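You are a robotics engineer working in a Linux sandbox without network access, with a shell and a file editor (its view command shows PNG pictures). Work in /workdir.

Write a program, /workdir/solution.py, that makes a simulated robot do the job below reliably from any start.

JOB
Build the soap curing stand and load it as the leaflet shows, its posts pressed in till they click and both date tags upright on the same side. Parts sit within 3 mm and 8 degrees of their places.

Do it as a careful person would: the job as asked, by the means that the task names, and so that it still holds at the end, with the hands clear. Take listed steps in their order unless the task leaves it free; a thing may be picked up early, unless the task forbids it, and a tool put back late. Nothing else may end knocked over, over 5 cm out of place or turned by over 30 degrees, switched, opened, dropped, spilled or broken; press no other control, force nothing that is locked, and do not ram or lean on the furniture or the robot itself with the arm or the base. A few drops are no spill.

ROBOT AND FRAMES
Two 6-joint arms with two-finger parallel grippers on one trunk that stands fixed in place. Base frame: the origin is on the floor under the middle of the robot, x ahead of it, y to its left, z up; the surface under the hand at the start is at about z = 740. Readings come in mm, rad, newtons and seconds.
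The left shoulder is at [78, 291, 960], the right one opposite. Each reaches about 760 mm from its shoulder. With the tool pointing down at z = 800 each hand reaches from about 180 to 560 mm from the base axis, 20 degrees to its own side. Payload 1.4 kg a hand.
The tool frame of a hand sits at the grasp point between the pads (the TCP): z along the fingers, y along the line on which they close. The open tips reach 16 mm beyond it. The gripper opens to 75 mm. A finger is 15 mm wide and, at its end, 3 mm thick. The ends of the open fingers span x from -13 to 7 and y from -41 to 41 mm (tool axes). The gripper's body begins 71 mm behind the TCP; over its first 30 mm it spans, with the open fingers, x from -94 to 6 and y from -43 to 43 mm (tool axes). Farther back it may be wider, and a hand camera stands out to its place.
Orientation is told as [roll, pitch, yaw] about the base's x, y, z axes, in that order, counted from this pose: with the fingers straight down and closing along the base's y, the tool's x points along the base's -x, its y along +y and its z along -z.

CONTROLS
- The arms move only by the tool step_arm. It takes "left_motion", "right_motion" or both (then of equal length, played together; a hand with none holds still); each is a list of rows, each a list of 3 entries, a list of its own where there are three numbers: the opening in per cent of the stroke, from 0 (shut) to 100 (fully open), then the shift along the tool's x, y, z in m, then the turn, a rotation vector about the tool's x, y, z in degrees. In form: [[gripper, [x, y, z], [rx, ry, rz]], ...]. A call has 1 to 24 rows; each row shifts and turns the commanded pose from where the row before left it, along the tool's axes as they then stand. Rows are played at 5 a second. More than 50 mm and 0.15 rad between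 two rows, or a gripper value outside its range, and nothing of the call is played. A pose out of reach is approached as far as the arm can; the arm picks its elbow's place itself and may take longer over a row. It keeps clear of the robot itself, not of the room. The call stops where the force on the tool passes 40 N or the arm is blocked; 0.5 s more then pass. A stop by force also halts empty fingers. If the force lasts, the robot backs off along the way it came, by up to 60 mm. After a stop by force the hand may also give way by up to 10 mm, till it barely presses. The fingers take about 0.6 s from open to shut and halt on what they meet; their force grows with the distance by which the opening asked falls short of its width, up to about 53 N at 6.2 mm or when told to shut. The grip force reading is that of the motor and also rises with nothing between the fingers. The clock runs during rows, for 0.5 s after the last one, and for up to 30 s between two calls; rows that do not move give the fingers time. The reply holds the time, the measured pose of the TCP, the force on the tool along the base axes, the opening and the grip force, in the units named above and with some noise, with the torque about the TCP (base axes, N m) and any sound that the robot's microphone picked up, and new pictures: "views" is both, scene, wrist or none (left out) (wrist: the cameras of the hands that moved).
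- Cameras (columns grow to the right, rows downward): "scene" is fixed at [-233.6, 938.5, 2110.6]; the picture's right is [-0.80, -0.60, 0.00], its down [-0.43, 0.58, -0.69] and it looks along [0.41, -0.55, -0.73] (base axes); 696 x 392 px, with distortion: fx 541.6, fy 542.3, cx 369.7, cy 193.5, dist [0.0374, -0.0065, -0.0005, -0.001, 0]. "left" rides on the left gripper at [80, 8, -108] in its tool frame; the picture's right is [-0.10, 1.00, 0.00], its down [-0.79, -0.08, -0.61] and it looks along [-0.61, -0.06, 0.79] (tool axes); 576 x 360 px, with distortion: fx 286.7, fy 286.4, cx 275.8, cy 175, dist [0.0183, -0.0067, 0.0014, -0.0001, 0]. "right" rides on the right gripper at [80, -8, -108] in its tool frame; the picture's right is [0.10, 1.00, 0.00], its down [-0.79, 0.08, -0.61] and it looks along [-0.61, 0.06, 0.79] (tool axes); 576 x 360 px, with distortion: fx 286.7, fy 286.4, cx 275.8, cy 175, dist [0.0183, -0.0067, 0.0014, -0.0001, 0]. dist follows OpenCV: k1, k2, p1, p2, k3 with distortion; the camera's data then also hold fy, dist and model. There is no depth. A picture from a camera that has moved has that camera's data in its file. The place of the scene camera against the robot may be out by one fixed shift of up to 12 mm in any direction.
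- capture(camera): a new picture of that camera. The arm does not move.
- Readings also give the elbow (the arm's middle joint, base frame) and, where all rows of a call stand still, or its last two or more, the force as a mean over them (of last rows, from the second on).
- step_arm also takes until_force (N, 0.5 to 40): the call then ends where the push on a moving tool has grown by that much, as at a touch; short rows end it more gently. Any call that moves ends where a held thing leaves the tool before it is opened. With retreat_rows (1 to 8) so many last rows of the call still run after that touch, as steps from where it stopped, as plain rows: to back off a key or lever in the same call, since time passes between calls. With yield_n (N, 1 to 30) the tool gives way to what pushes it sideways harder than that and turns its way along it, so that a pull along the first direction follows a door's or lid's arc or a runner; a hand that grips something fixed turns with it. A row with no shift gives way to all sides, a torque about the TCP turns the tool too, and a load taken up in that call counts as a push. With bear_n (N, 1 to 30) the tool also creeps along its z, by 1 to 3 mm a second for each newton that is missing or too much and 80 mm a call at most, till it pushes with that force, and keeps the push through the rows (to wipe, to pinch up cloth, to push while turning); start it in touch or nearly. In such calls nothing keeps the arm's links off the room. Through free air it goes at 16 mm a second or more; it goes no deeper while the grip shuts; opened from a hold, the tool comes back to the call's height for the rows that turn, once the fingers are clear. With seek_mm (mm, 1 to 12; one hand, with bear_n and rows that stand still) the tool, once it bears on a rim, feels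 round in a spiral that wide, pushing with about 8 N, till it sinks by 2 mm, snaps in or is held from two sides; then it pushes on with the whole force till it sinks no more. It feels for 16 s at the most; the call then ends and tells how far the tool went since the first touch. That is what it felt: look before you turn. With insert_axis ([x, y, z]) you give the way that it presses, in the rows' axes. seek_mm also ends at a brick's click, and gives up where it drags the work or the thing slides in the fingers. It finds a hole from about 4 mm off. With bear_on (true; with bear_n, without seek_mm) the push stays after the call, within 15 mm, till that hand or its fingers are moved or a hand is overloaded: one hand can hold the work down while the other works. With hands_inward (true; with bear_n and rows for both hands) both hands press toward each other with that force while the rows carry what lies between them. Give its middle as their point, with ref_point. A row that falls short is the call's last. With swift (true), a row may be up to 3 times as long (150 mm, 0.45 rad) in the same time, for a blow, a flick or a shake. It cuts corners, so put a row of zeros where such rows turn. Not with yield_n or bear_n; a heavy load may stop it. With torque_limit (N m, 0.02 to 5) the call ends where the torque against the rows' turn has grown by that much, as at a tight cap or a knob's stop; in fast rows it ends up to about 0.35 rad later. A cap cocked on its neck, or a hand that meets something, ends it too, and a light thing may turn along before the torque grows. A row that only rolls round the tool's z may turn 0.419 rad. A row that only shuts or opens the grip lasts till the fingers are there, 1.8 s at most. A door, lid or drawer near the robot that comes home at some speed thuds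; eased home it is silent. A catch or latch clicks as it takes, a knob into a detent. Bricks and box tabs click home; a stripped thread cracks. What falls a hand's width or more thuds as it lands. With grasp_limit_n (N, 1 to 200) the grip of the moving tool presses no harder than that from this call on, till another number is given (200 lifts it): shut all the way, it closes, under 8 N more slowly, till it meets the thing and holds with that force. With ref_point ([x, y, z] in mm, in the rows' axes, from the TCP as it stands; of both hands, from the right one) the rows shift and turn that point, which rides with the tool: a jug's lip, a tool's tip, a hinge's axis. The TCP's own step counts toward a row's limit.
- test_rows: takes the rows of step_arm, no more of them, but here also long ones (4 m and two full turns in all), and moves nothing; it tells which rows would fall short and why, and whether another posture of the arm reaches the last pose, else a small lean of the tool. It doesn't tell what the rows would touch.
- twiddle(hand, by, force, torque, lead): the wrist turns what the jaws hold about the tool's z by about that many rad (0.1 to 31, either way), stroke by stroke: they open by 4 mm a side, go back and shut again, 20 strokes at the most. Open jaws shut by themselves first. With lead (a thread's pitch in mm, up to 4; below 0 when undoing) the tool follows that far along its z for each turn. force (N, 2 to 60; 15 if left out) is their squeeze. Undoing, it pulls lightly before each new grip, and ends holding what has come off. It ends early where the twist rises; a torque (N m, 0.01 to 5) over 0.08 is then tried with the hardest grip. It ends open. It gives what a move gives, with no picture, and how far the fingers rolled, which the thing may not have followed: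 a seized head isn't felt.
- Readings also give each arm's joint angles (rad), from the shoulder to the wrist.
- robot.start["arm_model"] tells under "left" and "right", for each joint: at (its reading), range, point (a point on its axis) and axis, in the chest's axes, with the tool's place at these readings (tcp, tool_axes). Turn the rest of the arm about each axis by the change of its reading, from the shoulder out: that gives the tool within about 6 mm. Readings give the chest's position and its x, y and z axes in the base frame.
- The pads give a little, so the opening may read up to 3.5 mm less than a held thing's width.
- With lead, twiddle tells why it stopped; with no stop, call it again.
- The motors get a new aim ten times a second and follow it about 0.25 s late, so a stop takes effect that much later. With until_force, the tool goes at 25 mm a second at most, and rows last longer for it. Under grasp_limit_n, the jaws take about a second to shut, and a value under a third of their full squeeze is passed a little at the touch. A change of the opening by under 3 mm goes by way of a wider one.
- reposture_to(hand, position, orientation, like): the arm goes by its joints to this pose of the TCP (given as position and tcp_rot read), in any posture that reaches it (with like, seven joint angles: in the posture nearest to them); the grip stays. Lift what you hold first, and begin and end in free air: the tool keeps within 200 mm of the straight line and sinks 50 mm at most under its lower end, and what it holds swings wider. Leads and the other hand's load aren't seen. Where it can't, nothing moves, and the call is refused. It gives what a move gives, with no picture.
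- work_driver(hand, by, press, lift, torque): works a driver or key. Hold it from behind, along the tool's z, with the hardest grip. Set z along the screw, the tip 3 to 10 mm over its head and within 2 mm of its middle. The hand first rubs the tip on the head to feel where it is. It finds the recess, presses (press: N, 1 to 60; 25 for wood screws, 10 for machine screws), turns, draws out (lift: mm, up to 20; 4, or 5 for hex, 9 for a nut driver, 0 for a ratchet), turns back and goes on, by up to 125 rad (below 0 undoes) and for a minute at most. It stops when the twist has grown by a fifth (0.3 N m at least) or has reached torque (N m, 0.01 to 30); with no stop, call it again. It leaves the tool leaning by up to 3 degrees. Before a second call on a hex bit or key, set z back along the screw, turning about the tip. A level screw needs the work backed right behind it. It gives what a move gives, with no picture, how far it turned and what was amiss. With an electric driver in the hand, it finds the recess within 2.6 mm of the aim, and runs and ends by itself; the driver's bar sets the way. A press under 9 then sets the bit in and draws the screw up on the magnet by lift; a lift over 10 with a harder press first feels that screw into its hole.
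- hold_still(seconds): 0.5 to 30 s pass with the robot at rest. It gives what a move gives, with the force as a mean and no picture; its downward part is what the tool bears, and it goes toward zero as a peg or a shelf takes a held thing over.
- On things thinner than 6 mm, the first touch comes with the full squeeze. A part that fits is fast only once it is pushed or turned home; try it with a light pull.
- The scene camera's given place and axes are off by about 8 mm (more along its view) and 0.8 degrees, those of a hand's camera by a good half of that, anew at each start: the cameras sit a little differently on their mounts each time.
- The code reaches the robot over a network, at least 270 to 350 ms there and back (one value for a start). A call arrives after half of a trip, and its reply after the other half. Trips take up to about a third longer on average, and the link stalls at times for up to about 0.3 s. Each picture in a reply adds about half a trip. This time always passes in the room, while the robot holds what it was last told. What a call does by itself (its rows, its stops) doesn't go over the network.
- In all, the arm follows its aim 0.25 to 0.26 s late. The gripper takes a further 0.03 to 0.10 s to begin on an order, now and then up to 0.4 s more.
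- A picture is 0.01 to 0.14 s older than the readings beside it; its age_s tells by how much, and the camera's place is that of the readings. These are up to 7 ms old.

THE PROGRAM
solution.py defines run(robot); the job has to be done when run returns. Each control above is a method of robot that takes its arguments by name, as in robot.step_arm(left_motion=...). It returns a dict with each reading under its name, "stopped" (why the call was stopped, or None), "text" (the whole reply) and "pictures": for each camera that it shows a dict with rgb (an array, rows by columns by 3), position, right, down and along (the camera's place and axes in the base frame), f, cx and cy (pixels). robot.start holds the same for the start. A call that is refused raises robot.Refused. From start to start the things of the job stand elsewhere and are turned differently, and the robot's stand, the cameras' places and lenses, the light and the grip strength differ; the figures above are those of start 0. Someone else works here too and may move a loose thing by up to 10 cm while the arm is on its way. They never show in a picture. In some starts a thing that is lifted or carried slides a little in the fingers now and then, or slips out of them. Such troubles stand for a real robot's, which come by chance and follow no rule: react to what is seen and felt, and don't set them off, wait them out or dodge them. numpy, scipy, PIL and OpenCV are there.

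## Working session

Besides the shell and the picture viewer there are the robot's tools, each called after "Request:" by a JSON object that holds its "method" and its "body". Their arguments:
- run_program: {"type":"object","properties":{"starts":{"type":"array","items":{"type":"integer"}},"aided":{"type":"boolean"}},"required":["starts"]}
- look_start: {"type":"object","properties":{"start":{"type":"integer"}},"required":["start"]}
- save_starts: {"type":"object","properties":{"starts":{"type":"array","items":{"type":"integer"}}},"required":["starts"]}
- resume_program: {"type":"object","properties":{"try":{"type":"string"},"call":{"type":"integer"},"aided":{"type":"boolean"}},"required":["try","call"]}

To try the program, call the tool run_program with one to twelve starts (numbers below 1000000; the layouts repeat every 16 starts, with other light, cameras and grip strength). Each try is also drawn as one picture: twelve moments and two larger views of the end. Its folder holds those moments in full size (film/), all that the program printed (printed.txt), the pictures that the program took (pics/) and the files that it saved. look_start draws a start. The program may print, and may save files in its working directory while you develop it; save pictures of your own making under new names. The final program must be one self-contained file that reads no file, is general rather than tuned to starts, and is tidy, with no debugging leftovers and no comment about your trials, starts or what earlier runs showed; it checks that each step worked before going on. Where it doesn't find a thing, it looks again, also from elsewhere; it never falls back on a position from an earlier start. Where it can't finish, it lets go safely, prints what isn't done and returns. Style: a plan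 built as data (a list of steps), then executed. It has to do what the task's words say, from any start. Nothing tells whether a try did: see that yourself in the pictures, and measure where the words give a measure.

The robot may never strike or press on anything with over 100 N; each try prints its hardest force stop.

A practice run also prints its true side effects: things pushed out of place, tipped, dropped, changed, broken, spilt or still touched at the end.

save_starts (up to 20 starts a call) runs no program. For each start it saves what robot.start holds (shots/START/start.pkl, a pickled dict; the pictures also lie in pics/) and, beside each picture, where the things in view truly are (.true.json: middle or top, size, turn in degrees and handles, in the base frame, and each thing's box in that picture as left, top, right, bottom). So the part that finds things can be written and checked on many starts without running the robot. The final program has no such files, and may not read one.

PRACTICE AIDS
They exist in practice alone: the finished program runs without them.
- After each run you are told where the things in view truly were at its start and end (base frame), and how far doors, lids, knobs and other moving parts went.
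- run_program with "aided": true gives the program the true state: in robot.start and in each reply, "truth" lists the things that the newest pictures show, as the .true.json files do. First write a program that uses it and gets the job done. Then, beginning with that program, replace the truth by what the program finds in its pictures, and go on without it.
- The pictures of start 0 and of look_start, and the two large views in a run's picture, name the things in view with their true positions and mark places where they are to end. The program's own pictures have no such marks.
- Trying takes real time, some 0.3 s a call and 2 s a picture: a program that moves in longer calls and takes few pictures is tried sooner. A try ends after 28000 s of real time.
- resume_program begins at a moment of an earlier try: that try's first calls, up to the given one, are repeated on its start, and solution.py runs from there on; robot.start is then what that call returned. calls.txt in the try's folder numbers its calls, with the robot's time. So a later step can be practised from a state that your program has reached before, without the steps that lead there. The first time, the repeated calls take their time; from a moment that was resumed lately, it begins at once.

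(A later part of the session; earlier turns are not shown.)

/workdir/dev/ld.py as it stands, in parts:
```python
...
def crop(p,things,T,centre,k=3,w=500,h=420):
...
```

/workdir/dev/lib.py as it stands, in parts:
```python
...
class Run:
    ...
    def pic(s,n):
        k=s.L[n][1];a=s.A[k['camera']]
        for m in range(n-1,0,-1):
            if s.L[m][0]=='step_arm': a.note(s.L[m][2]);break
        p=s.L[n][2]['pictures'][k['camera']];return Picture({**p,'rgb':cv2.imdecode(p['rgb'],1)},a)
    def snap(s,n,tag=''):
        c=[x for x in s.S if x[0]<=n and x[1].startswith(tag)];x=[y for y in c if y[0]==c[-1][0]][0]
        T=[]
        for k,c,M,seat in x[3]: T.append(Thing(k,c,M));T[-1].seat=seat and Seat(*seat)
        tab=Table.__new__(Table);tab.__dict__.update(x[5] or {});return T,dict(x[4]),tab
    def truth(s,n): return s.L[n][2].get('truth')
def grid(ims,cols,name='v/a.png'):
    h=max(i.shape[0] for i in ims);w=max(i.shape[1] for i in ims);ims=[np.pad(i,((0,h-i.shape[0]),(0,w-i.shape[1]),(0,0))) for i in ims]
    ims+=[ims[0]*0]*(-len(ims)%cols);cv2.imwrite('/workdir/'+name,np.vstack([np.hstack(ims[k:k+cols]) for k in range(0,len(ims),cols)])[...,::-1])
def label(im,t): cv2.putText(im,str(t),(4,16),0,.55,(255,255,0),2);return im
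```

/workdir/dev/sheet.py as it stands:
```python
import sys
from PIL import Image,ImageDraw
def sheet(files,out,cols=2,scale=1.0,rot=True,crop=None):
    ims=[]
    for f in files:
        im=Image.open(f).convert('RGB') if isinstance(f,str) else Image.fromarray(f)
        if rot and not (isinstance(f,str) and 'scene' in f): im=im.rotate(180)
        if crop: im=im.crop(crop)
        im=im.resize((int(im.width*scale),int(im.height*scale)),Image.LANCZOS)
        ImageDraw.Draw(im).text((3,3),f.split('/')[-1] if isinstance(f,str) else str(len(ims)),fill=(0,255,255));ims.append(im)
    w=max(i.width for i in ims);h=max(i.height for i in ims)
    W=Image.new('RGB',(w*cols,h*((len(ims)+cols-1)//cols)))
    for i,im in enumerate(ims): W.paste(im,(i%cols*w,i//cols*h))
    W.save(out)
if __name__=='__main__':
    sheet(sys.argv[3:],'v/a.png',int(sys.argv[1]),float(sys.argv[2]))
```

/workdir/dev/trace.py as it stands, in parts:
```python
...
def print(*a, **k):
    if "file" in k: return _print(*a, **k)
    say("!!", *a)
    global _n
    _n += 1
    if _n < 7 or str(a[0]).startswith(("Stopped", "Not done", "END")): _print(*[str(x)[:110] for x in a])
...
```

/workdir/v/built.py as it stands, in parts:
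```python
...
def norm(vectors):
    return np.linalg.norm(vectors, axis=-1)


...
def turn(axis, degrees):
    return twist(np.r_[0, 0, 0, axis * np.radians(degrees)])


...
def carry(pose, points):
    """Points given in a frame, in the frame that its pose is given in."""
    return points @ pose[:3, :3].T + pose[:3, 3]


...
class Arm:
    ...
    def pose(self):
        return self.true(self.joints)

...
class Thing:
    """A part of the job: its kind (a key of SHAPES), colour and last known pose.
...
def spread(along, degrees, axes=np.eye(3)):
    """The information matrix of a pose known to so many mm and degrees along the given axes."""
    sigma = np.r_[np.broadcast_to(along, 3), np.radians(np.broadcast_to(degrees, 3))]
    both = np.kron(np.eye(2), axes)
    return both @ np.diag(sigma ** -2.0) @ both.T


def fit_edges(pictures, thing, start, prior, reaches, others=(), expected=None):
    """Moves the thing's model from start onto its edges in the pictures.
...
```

```bash
cd /workdir/runs; grep -v "^   #" 019_start0/log.txt | cut -c1-230 | sed -n 2,14p; echo; grep -v "^   #" 019_start7/log.txt | grep -v "sunk\|  tray" | cut -c1-200 | sed -n 2,110p
```

```text
SURVEY [('base', [534.0, -73.0, 746.0]), ('deck', [394.0, -72.0, 746.0]), ('post', [347.0, 157.0, 802.0]), ('post', [347.0, 210.0, 802.0]), ('post', [347.0, 262.0, 802.0]), ('post', [347.0, 314.0, 802.0]), ('honey soap', [515.0, -
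MOVE blue tag [ 345.6 -422.8  767.4] right w3 lean 14>14 askew 0 cost 0.6 SEAT [497.9 -72.5 784. ]
  confirm blue tag [ 2.7 -0.6  0.2 -0.   0.3 -0.1] share 0.87 n66
TEST drop blue tag
!! Trying again: the blue tag slipped out of the fingers
  MISLAY blue tag [ 363.9 -410.8  868.4]
  STOCK [('deck', 2), ('honey ', 1), ('honey ', 1), ('honey ', 1), ('clay s', 0), ('charco', 1), ('orange', 1), ('blue t', 'L')]
  FOUND [('blue tag', [346.0, -423.0, 767.0], [-0.01, -0.01, -1.0], False)] lost []
  STOCK [('honey ', 1), ('clay s', 1), ('orange', 1), ('blue t', 1)]
!! Trying again: the blue tag can't be taken
  STOCK [('honey ', 0), ('clay s', 1), ('orange', 0), ('blue t', 0)]
!! Trying again: the blue tag can't be taken
  STOCK [('honey ', 0), ('clay s', 0), ('orange', 0), ('blue t', 0)]

SURVEY [('base', [484.0, -124.0, 746.0]), ('deck', [344.0, -123.0, 746.0]), ('post', [297.0, 106.0, 803.0]), ('post', [297.0, 159.0, 802.0]), ('post', [297.0, 212.0, 803.0]), ('post', [297.0, 264.0, 8
MOVE blue tag [ 293.7 -474.2  767.7] right w3 lean 14>14 askew 0 cost 0.6 SEAT [ 447.9 -123.7  784. ]
  confirm blue tag [ 1.5 -1.1  0.4  0.   0.3 -0.1] share 0.89 n66
TEST drop blue tag
!! Trying again: the blue tag slipped out of the fingers
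  MISLAY blue tag [ 310.5 -459.5  864.3]
  STOCK [('honey ', 0), ('honey ', 2), ('clay s', 2), ('charco', 1), ('charco', 1), ('orange', 1), ('blue t', 'L')]
  FOUND [('blue tag', [293.0, -479.0, 768.0], [-0.01, 0.0, 1.0], False)] lost []
MOVE blue tag [ 293.4 -479.1  768.5] right w3 lean 14>14 askew 0 cost 0.1 SEAT [ 447.9 -123.7  784. ]
  confirm blue tag [ 1.6 -0.8  0.1 -0.1 -0.1 -0.7] share 0.70 n66
  load [-0.2  0.4  0.5 -0.   0.2 -0.2] share 0.76 n19 rel [ 0.9 -2.1 57.5 -0.4  0.3 -0.6]
  load [-0.2  0.2  0.4  0.   0.2 -0.2] share 0.72 n20 rel [ 0.8  1.  26.2  0.1 -0.3  0.2]
  load [-0.1 -0.2 -0.   0.  -0.  -0.2] share 0.44 n6 rel [ 0.2 -0.4  0.1 -0.1 -0.1  0. ]
  HOME blue tag 0.3 
  STOCK [('base', 0), ('deck', 2), ('post', 0), ('blue t', 'S')]
MOVE post [297.2 106.4 802.5] right w18 lean 15>14 askew 0 cost 0.1 SEAT [ 517.2 -286.2  805. ]
  confirm post [-3.6  1.8  0.5 -0.  -0.3 -0. ] share 0.42 n71
TEST drop post
!! Trying again: the post slipped out of the fingers
  MISLAY post [283.2  30.  949.6]
  STOCK [('deck', 1), ('post', 3), ('post', 2)]
  FOUND [('post', [345.0, 47.0, 752.0], [-1.0, 0.0, -0.05], False)] lost []
MOVE post [297.6 159.2 804.9] right w18 lean 21>22 askew 0 cost 0.1 SEAT [ 517.2 -286.2  805. ]
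  confirm post [ 0.5 -0.7  0.4  0.5  0.4 -0. ] share 0.73 n74
TEST drop post
!! Trying again: the post slipped out of the fingers
  MISLAY post [450.8   0.5 868.3]
  STOCK [('base', 0), ('deck', 1), ('post', 0), ('rose s', 2), ('charco', 3), ('blue t', 'S'), ('post', 2), ('post', 'L')]
  FOUND [('post', [478.0, 189.0, 757.0], [-1.0, 0.0, 0.01], False)] lost []
MOVE post [297.3 212.6 804.3] right w18 lean 22>22 askew 0 cost 0.5 SEAT [ 517.2 -286.2  805. ]
  confirm post [ 1.3 -1.4  1.1 -0.3  0.4  0.1] share 0.61 n74
TEST drop post
!! Trying again: the post slipped out of the fingers
  MISLAY post [470.9  14.2 868.3]
  STOCK [('base', 0), ('deck', 0), ('post', 1), ('rose s', 1), ('charco', 1), ('post', 3), ('post', 1), ('post', 'L')]
  FOUND [('post', [524.0, 126.0, 756.0], [-1.0, -0.0, -0.0], False)] lost []
MOVE post [297.2 264.4 803.6] right w18 lean 37>37 askew 0 cost 1.4 SEAT [ 517.2 -286.2  805. ]
  confirm post [ 0.3 -1.8  0.8  0.2  0.7 -0.1] share 0.67 n69
TEST drop post
!! Trying again: the post slipped out of the fingers
  MISLAY post [373.3 207.8 869.1]
  STOCK [('rose s', 2), ('rose s', 2), ('clay s', 4), ('clay s', 2), ('charco', 2), ('post', 2), ('post', 1), ('post', 'L')]
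  FOUND [('post', [365.0, 190.0, 759.0], [-1.0, -0.0, -0.01], False)] lost []
MOVE post [523.  125.7 756.7] left w18 lean 37>-52 askew 0 cost 3.9 SEAT [518.9  38.  805. ]
  confirm post [-2.3  5.2 -1.2  0.2  0.3  0.1] share 0.72 n68
  load [ 0.5  0.3  0.2 -0.   0.5 -0. ] share 0.40 n17 rel [-0.4  0.4 28.2 -0.8  0.3  0.3]
  load [ 0.9  0.6  0.4  0.1  0.3 -0. ] share 0.53 n14 rel [ 0.3 -0.1  3.4  0.2 -0.6  0.3]
  load [ 0.7  0.5  0.5 -0.3  0.8  0. ] share 0.36 n14 rel [ 0.1 -1.4  2.9  1.4 -1.7  0.1]
  HOME post 2.1 
MOVE post [477.2 188.  757.3] left w18 lean 13>15 askew 0 cost 11.2 STAGE [409.  114.1 755. ]
  confirm post [-1.3  0.8 -0.8 -0.  -0.   0.2] share 0.80 n51
  load [-0.8 -1.3 -0.7 -0.1  0.1 -0.1] share 0.79 n58 rel [-2.1  0.7 29.2 -0.1  0.1  0.1]
  confirm post [-1.5 -2.5 -0.2  0.1 -0.1  0.3] share 0.90 n57
MOVE post [406.8 111.7 755.2] right w18 lean 37>-52 askew 0 cost 4.0 SEAT [ 517.2 -286.2  805. ]
  confirm post [-4.3  2.6  1.2  0.4 -0.2  0.2] share 0.87 n71
  load [-0.2  0.3  0.1 -0.5 -0.3 -0. ] share 0.60 n17 rel [-0.3  1.4 27.8  0.3  0.  -0. ]
  HOME post 0.4 snap
MOVE post [365.4 189.6 758.9] left w18 lean 14>15 askew 0 cost 10.3 STAGE [379.  189.1 755. ]
  confirm post [-1.  -1.3 -0.7 -0.  -0.  -0.2] share 0.88 n51
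  load [-0.8 -1.2 -3.6  0.5 -0.3 -0.2] share 0.82 n55 rel [-2.  -0.  25.6  1.  -0.2  0. ]
  confirm post [-2.4 -3.   0.8 -0.1  0.   0.2] share 0.91 n56
MOVE post [376.3 186.3 754.9] right w18 lean 38>-52 askew 0 cost 4.1 SEAT [ 449.2 -285.8  805. ]
  confirm post [-2.2  4.1  1.7  0.2 -0.1  0. ] share 0.84 n69
  load [-0.8  1.3 -0.4 -0.4 -0.3 -0. ] share 0.55 n17 rel [-1.6  2.  27.8  0.9  0.  -0.4]
  HOME post -0.5 snap
  STOCK [('deck', 2), ('rose s', 1), ('clay s', 2), ('charco', 2), ('post', 3)]
!! Trying again: the post can't be taken
  STOCK [('deck', 1), ('rose s', 2), ('clay s', 0), ('charco', 2), ('post', 0)]
!! Trying again: the post can't be taken
  STOCK [('deck', 0), ('rose s', 1), ('clay s', 0), ('charco', 1), ('post', 0)]
!! Trying again: the post can't be taken
  STOCK [('deck', 0), ('rose s', 1), ('clay s', 2), ('charco', 1), ('post', 1)]
!! Trying again: the post can't be taken
  STOCK [('deck', 0), ('rose s', 1), ('clay s', 0), ('charco', 1)]
  STOCK [('deck', 0), ('rose s', 1), ('clay s', 0), ('charco', 1)]
  STOCK [('deck', 0), ('rose s', 1), ('clay s', 0), ('charco', 0)]
!! Trying again: the post can't be taken
  STOCK [('deck', 0), ('rose s', 0), ('clay s', 0), ('charco', 1)]
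  STOCK [('deck', 0), ('rose s', 1), ('clay s', 2), ('charco', 1)]
  STOCK [('deck', 0), ('rose s', 0), ('clay s', 1), ('charco', 1)]
!! Trying again: the post can't be taken
  STOCK [('deck', 0), ('rose s', 1), ('clay s', 0), ('charco', 1)]
  STOCK [('deck', 0), ('rose s', 1), ('clay s', 0), ('charco', 1), ('post', 0)]
!! Trying again: the post can't be taken
  STOCK [('deck', 0), ('rose s', 0), ('clay s', 0), ('charco', 0)]
  STOCK [('deck', 0), ('rose s', 0), ('clay s', 0), ('charco', 0), ('post', 0)]
!! Trying again: the post can't be taken
  STOCK [('deck', 0), ('rose s', 0), ('clay s', 0), ('charco', 0)]
  STOCK [('deck', 0), ('rose s', 1), ('clay s', 0), ('charco', 1)]
  STOCK [('deck', 0), ('rose s', 1), ('clay s', 0), ('charco', 1)]
!! Trying again: the post can't be taken
  STOCK [('deck', 0), ('rose s', 1), ('clay s', 0), ('charco', 1)]
  STOCK [('deck', 0), ('rose s', 1), ('clay s', 1), ('charco', 0)]
  STOCK [('deck', 0), ('rose s', 1), ('clay s', 0), ('charco', 1)]
!! Trying again: the post can't be taken
  STOCK [('deck', 0), ('rose s', 1), ('clay s', 0), ('charco', 1)]
  STOCK [('deck', 0), ('rose s', 0), ('clay s', 0), ('charco', 0)]
  STOCK [('deck', 0), ('rose s', 1), ('clay s', 0), ('charco', 1)]
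!! Trying again: the post can't be taken
  STOCK [('deck', 1), ('rose s', 1), ('clay s', 0), ('charco', 1)]
  STOCK [('deck', 1), ('rose s', 1), ('clay s', 1), ('charco', 1)]
  STOCK [('deck', 0), ('rose s', 0), ('clay s', 0), ('charco', 1), ('post', 1)]
!! Trying again: the post can't be taken
  STOCK [('deck', 0), ('rose s', 0), ('clay s', 0), ('charco', 0), ('post', 0)]
!! Trying again: the post can't be taken
  STOCK [('deck', 0), ('rose s', 1), ('clay s', 0), ('charco', 0)]
  STOCK [('deck', 0), ('rose s', 0), ('clay s', 0), ('charco', 1), ('post', 0)]
!! Trying again: the post can't be taken
  STOCK [('deck', 1), ('rose s', 0), ('clay s', 0), ('charco', 1)]
```

View /workdir/runs/019_start7/film.png

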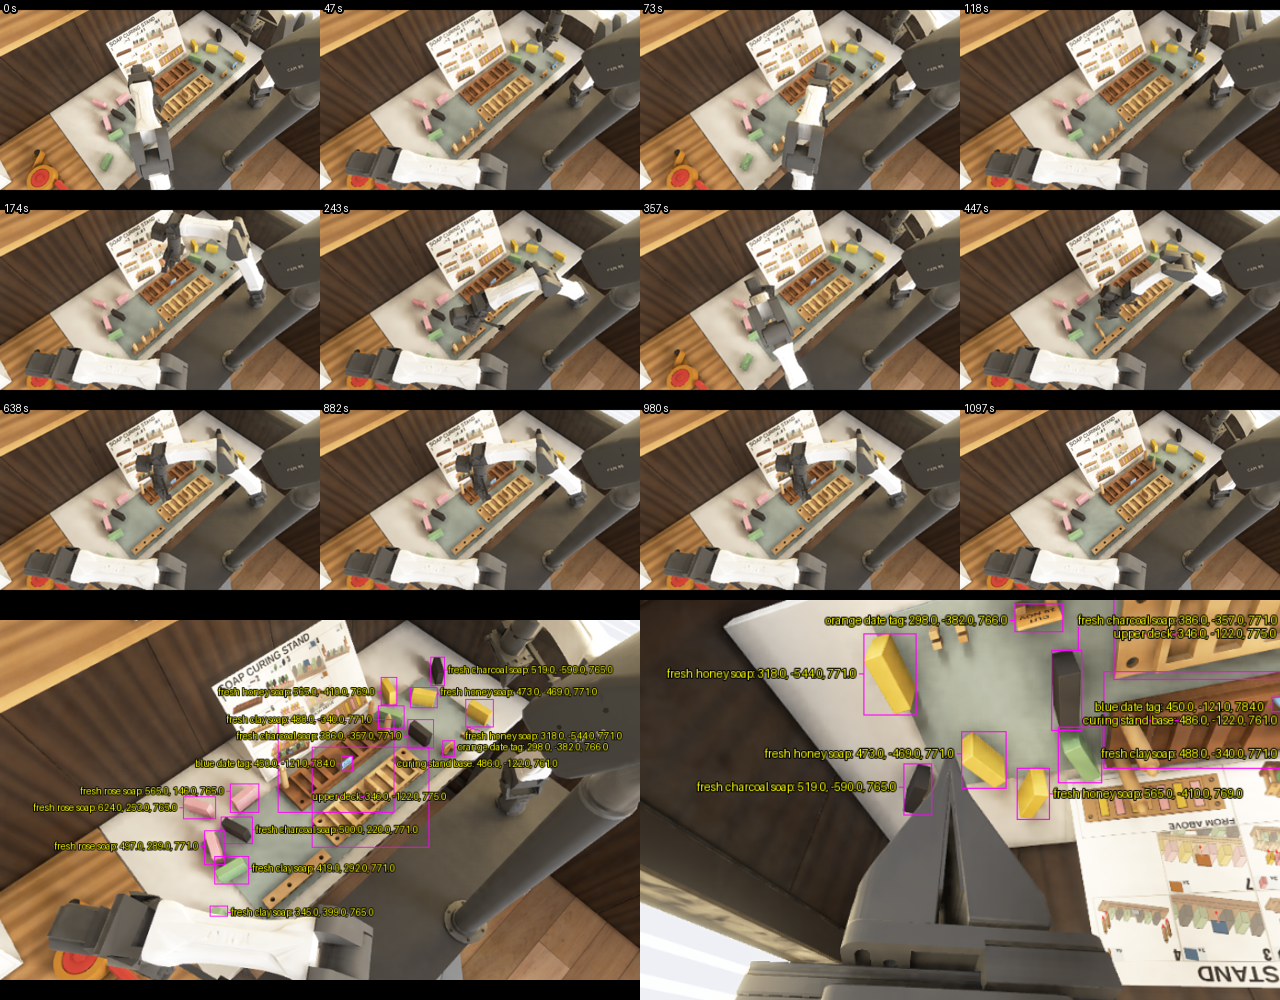

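```bash
cd /workdir/runs; grep -A16 "^MOVE blue" 019_start0/log.txt | head -24| cut -c1-200; grep -A12 "^MOVE blue" 019_start7/log.txt | head -14| cut -c1-200; cd ../dev; python - <<'E'
from lib import *
from ld import crop
R=Run('019_start7');ims=[]
for x in R.S:
    if x[1]=='search' and x[0]>60 and len(ims)<9:
        ns=[n for n in range(x[0]-6,x[0]+1) if R.L[n][0]=='capture'][-3:];print(x[0],ns)
        if len(ims)==0 or 1:
            T=R.snap(x[0]+3)[0] if 0 else None
        for n in ns: ims.append(label(R.pic(n).rgb.copy(),n))
grid(ims[:6],3)
for n in range(44,70):
    if R.L[n][0]=='capture': print(n,[(u['name'],u['centre'],u['tilt'],u['yaw']) for u in R.truth(n) if 'blue' in u['name']])
E
```

```text
MOVE blue tag [ 345.6 -422.8  767.4] right w3 lean 14>14 askew 0 cost 0.6 SEAT [497.9 -72.5 784. ]
   #43 t105/74/21 l n11  [ 247.2  440.  1020.7] F [1.9 1.  1.4] w 0.1 37.5  
   #44 t108/76/21 r n11  [ 343.4 -396.4  847.7] F [ 0.7 -0.2  1.8] w 25.1 0.1  
   #45 picture right
  confirm blue tag [ 2.7 -0.6  0.2 -0.   0.3 -0.1] share 0.87 n66
   #46 t112/78/21 r n13 until=18 [ 344.1 -406.7  784.4] F [0.1 0.2 1.1] w 25.1 0.0  
   #47 t114/80/21 r n1 grasp=25 [ 345.2 -407.2  784.1] F [ 0.2 -1.7  0.8] w 2.3 27.5  
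   #48 t116/81/21 r n4  [ 344.9 -407.3  808.7] F [ 0.  -0.5 -1.6] w 2.3 27.8  
TEST drop blue tag
   #49 t118/83/21 r n5  [ 359.3 -395.7  885.4] F [-2.2  0.2 -0.5] w 12.3 0.0  
   #50 t119/84/21 r n1  [ 359.2 -395.7  886.2] F [-2.4  0.2 -0.1] w 0.1 40.6  
!! Trying again: the blue tag slipped out of the fingers
  MISLAY blue tag [ 363.9 -410.8  868.4]
   #51 t121/85/21 r n8  [ 357.5 -416.9  957.9] F [-2.2  2.5 -0.7] w 0.1 40.7  
   #52 picture right
   #53 t128/88/21 r n24  [ 345.9 -445.3  954.8] F [-1.1  1.  -1. ] w 0.1 40.3  
   #54 t129/89/21 r n3  [ 351.2 -445.6  955. ] F [ 0.7 -0.2 -0.1] w 0.1 40.7  
MOVE blue tag [ 293.7 -474.2  767.7] right w3 lean 14>14 askew 0 cost 0.6 SEAT [ 447.9 -123.7  784. ]
   #43 t106/77/21 l n13  [ 248.1  439.8 1020.5] F [ 1.4  0.5 -0.7] w 0.4 39.7  
   #44 t109/79/21 r n12  [ 299.3 -451.4  844.4] F [-2.5  0.6 -0.2] w 25.0 0.1  
   #45 picture right
  confirm blue tag [ 1.5 -1.1  0.4  0.   0.3 -0.1] share 0.89 n66
   #46 t112/81/21 r n12 until=18 [ 300.2 -460.1  786.3] F [-0.4 -0.3  0.4] w 25.0 0.1  
   #47 t115/82/21 r n1 grasp=25 [ 300.4 -459.9  785.5] F [0.3 0.5 0.9] w 2.5 28.7  
   #48 t117/84/21 r n4  [ 300.8 -459.5  810.4] F [ 0.1  0.5 -1.7] w 2.5 27.5  
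TEST drop blue tag
   #49 t118/86/21 r n5  [ 314.3 -445.6  883.3] F [-1.   0.7  1.7] w 12.4 0.1  
   #50 t120/87/21 r n1  [ 314.3 -445.7  883.4] F [ 0.2 -0.5  0.4] w 0.0 0.1  
!! Trying again: the blue tag slipped out of the fingers
  MISLAY blue tag [ 310.5 -459.5  864.3]
--
95 [91, 93, 95]
108 [104, 106, 108]
121 [117, 119, 121]
45 [('blue date tag', [298.0, -472.0, 766.0], 0, -90.0)]
52 [('blue date tag', [298.0, -477.0, 766.0], 0, -90.0)]
54 [('blue date tag', [298.0, -477.0, 766.0], 0, -90.0)]
56 [('blue date tag', [298.0, -477.0, 766.0], 0, -90.0)]
58 [('blue date tag', [298.0, -477.0, 766.0], 0, -90.0)]
64 [('blue date tag', [449.0, -124.0, 841.0], 1, 89.0)]
67 [('blue date tag', [450.0, -122.0, 811.0], 2, 90.0)]
```

View /workdir/v/a.png

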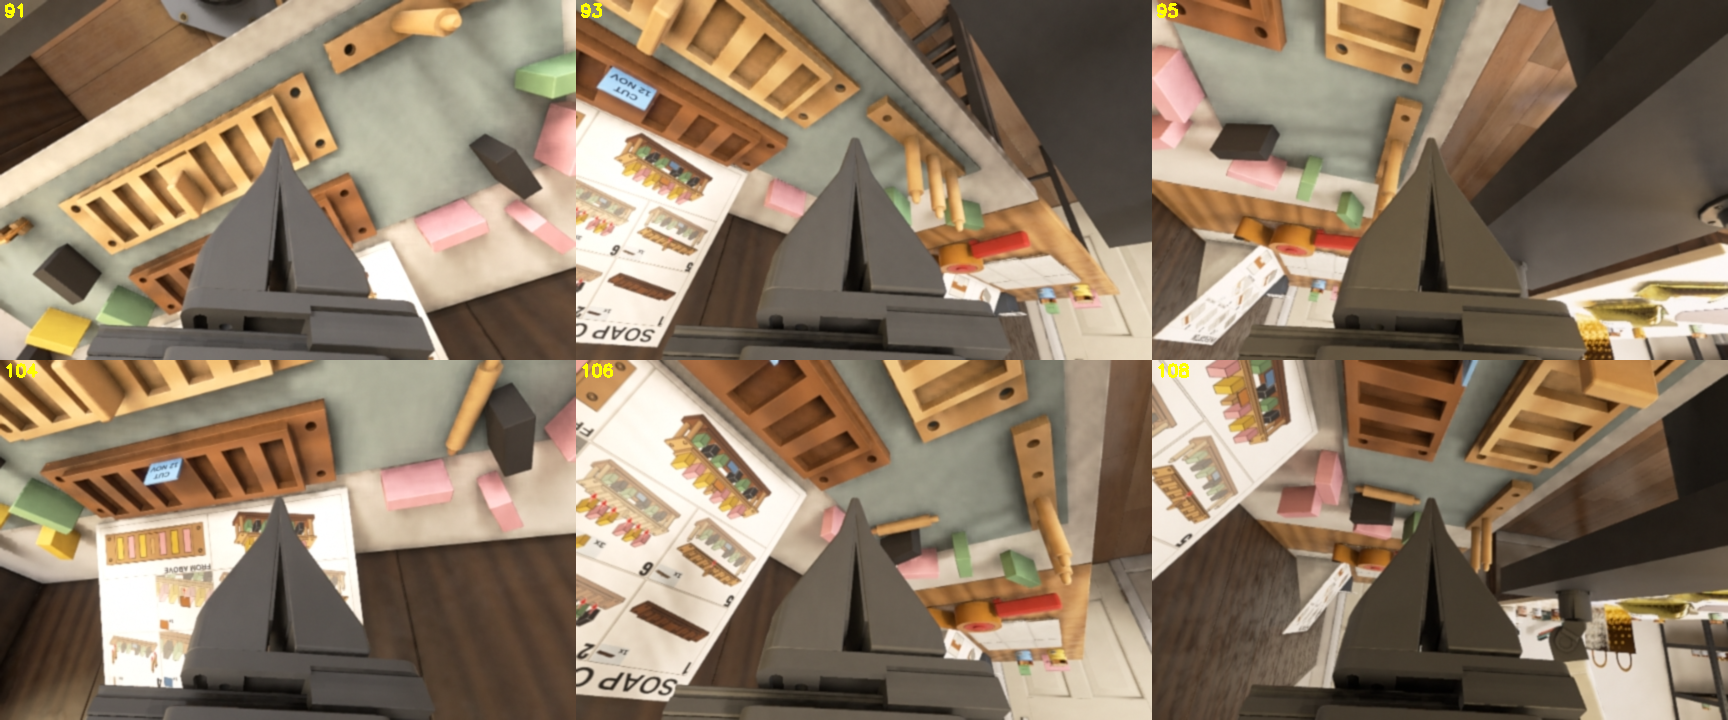

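```bash
cd /workdir/runs; grep -A48 "^MOVE post \[523" 019_start7/log.txt | cut -c1-170; cd ../dev; python - <<'E'
from lib import *
from ld import crop
R=Run('019_start7');ims=[]
for i,x in enumerate(R.S):
    if x[1]=='confirm post' and x[0]>130:
        p=R.pic(x[0]);T=[Thing(*t[:3]) for t in R.S[i+1][3]];t=min([t for t in T if t.kind=='post'],key=lambda t:norm(t.position-carry(p.tool,60*Z)))
        if abs(t.pose[2,2])<.5:
            f=[fit_edges([p],t,t.pose@turn(X,a),spread(3,3),(3,2,2),[]) for a in (0,180)];print(x[0],[(round(g.support,1),g.samples) for g in f])
            for e in (-1,1): ims.append(label(crop(p,[],[],carry(t.pose,e*44*Z),4.5,230,230),'%d %s'%(x[0],'foot' if e<0 else 'top')))
grid(ims,6)
E
```

```text
MOVE post [523.  125.7 756.7] left w18 lean 37>-52 askew 0 cost 3.9 SEAT [518.9  38.  805. ]
   #136 t356/320/91 l n13  [495.9 156.3 814.7] F [0.4 0.4 1.2] w 40.4 0.1  
   #137 picture left
  confirm post [-2.3  5.2 -1.2  0.2  0.3  0.1] share 0.72 n68
   #138 t360/323/91 l n12 until=18 [505.8 147.9 757.7] F [-2.8  1.5  1.7] w 40.4 0.1  
   #139 t362/324/91 l n1 grasp=50 [508.2 147.2 758. ] F [-1.8  0.8  0.5] w 16.4 54.1  
   #140 t363/325/91 l n4  [507.5 147.1 781.3] F [-0.4  0.7 -1.1] w 16.4 54.1  
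   #141 t369/331/91 l n24  [524.8  52.6 878.8] F [-3.3  5.1  0. ] w 16.4 53.9  
   #142 t370/332/91 l n3  [523.1  42.8 851.4] F [0.3 0.4 1. ] w 16.4 53.9  
   #143 picture left
  load [ 0.5  0.3  0.2 -0.   0.5 -0. ] share 0.40 n17 rel [-0.4  0.4 28.2 -0.8  0.3  0.3]
  tray [-0.5 -0.9  0.   0.1 -0.   0. ]
   #144 t372/334/91 l n3  [522.5  42.1 840.2] F [-2.2  4.   1.2] w 16.4 54.3  
   #145 t373/335/91 l n1  [522.9  42.6 840.1] F [ 0.4 -3.   2.8] w 16.4 54.2  
   #146 t374/337/91 l n1  [523.2  40.  837.8] F [ 1.9 -3.1 -1. ] w 16.4 53.4  
   #147 t375/338/91 l n1  [523.1  40.9 838.1] F [ 0.9 -0.5 -1. ] w 16.4 53.6  
   #148 t377/340/91 l n3  [522.8  40.  830.9] F [-1.2  0.6  1.2] w 16.4 53.9  
  sunk to 7 [ 0.3 -1.7  7.8 -0.8 -0.   0.1]
   #149 t378/341/91 l n2  [522.8  40.  827.6] F [-0.2  0.2  2.4] w 16.4 53.6  
  sunk to 2 [ 0.2 -1.5  4.4 -0.6 -0.1  0.2]
   #150 t379/343/91 l n2  [523.4  40.4 826.6] F [-2.9  1.6  3.9] w 16.4 54.5  
  sunk to -3 [ 0.9 -0.7  3.6  0.2 -0.7  0.2]
   #151 picture left
  load [ 0.9  0.6  0.4  0.1  0.3 -0. ] share 0.53 n14 rel [ 0.3 -0.1  3.4  0.2 -0.6  0.3]
  tray [-0.   0.8 -0.2 -0.   0.   0.1]
   #152 t381/345/91 l n2  [523.4  40.4 825.1] F [-4.3  1.7  8. ] w 16.4 54.4  
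  sunk to -9 [ 0.6 -1.9  2.9  1.4 -1.7 -0. ]
   #153 picture left
  load [ 0.7  0.5  0.5 -0.3  0.8  0. ] share 0.36 n14 rel [ 0.1 -1.4  2.9  1.4 -1.7  0.1]
  tray [-0.1  0.7 -0.4 -0.1  0.   0.2]
   #154 t382/348/91 l n2  [524.3  41.3 823.7] F [-4.6  1.2  8.8] w 16.4 53.7  
  sunk to -15 [ 1.9 -0.4  2.1  2.5 -2.7  0.1]
  HOME post 2.1 
   #155 t384/350/91 l n5  [525.4  41.9 827.6] F [ 3.  -4.4  0. ] w 16.4 53.9  
  sunk to 0 [ 3.  -0.4  5.8  1.2 -1.9  0.3]
   #156 t386/351/91 l n1  [523.7  40.5 822. ] F [ 1.2 -1.9  0.5] w 26.4 0.1  
   #157 t387/352/91 l n5  [511.9  31.3 852.8] F [ 0.8 -3.1 -1.8] w 26.4 0.1  
   #158 picture left
  tray [-1.6 -1.8  0.8 -0.1  0.  -0. ]
MOVE post [477.2 188.  757.3] left w18 lean 13>15 askew 0 cost 11.2 STAGE [409.  114.1 755. ]
   #159 t401/367/99 l n24  [490.7 178.5 853.8] F [-1.   0.7  0.3] w 28.7 0.0  
   #160 t403/368/99 l n2  [487.9 178.9 825.8] F [-0.2  0.4  1.4] w 28.7 0.0  
   #161 picture left
  confirm post [-1.3  0.8 -0.8 -0.  -0.   0.2] share 0.80 n51
   #162 t406/371/99 l n13 until=18 [495.3 187.9 766.2] F [-0.6  0.8  1.5] w 28.7 0.1  
   #163 t408/372/99 l n1 grasp=50 [495.2 188.8 765.7] F [-1.5  1.   1.4] w 16.2 54.2  
   #164 t409/373/99 l n4  [495.9 188.3 788.3] F [ 0.3 -0.6 -2.5] w 16.2 53.8  
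   #165 t415/377/100 l n24  [ 379.7  150.7 1010.9] F [ 0.4 -0.9 -0.6] w 16.2 53.9  
   #166 t418/379/100 l n12  [398.5 112.2 795.7] F [0.1 0.2 0.7] w 16.2 54.1  
137 [(np.float64(50.0), 69), (np.float64(56.8), 73)]
161 [(np.float64(44.7), 53), (np.float64(42.4), 51)]
172 [(np.float64(51.7), 57), (np.float64(49.4), 55)]
175 [(np.float64(62.7), 71), (np.float64(62.5), 73)]
191 [(np.float64(46.3), 51), (np.float64(46.2), 51)]
204 [(np.float64(50.9), 56), (np.float64(48.4), 54)]
207 [(np.float64(59.3), 69), (np.float64(62.7), 73)]
```

View /workdir/v/a.png

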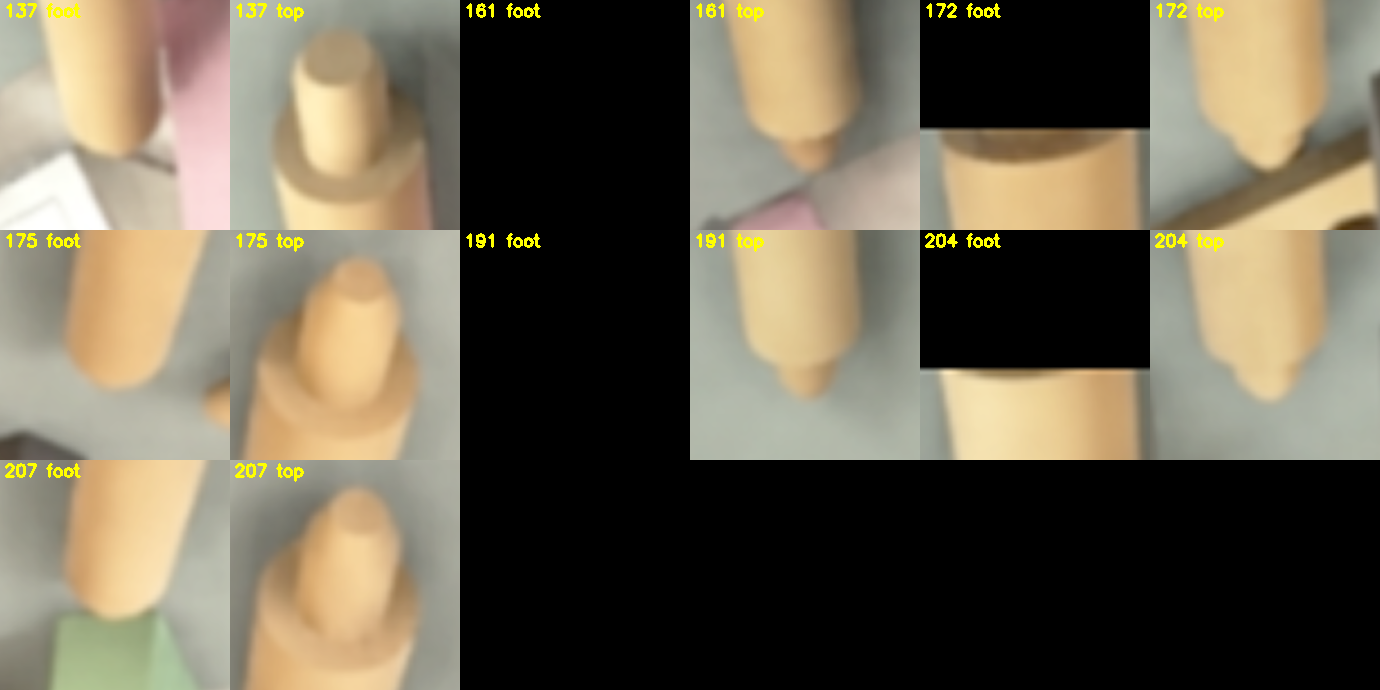

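```bash
cd /workdir; ls; wc -l src/*.py dev/*.py; cat mk.sh
```

```text
dev
k0.py
mk.sh
pics
runs
shots
solution.py
src
start0
tr.py
v
    93 src/10_geometry.py
   202 src/20_arm.py
   129 src/25_shapes.py
   253 src/30_picture.py
   167 src/40_trays.py
   228 src/45_search.py
   100 src/50_room.py
   319 src/60_planner.py
   293 src/70_scene.py
   395 src/80_job.py
    43 src/90_plan.py
    24 dev/a1.py
     6 dev/a2.py
    22 dev/a3.py
    21 dev/a4.py
     9 dev/a5.py
    20 dev/a6.py
    18 dev/a7.py
    23 dev/cam.py
    29 dev/e.py
    18 dev/e1.py
    21 dev/e2.py
    30 dev/e3.py
    63 dev/e4.py
    26 dev/e5.py
     7 dev/ed.py
    35 dev/edge.py
    10 dev/g1.py
    25 dev/g2.py
    26 dev/head.py
    28 dev/ih.py
    46 dev/ih2.py
    49 dev/ih3.py
    16 dev/kc.py
    53 dev/kin.py
    11 dev/l1.py
    33 dev/ld.py
    13 dev/ld2.py
    81 dev/lib.py
    15 dev/m1.py
    17 dev/m2.py
    72 dev/m3.py
    16 dev/m4.py
    75 dev/m5.py
    12 dev/m6.py
    19 dev/m7.py
     3 dev/q1.py
    32 dev/q2.py
    30 dev/q3.py
    11 dev/q4.py
    17 dev/q5.py
    56 dev/reg.py
   102 dev/reg2.py
    18 dev/restore.py
    18 dev/s1.py
    16 dev/sheet.py
     8 dev/show.py
    34 dev/spy.py
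     3 dev/t1.py
    16 dev/t10.py
    11 dev/t11.py
     6 dev/t12.py
    42 dev/t13.py
    18 dev/t14.py
    19 dev/t15.py
     6 dev/t16.py
     9 dev/t17.py
    13 dev/t18.py
    12 dev/t19.py
    13 dev/t2.py
     7 dev/t20.py
     4 dev/t21.py
     8 dev/t22.py
    14 dev/t23.py
    19 dev/t24.py
    20 dev/t25.py
     7 dev/t26.py
    14 dev/t27.py
    12 dev/t28.py
    34 dev/t3.py
    21 dev/t30.py
    16 dev/t31.py
    21 dev/t4.py
    21 dev/t5.py
    12 dev/t6.py
    13 dev/t7.py
    10 dev/t8.py
    41 dev/t9.py
    50 dev/trace.py
    19 dev/x_drop.py
    22 dev/x_grip.py
    18 dev/x_ring.py
    14 dev/zoom.py
  4141 total
cd /workdir; cat src/*.py dev/spy.py dev/trace.py > solution.py; python -m pyflakes solution.py 2>/dev/null | head; python -c "import solution"
```

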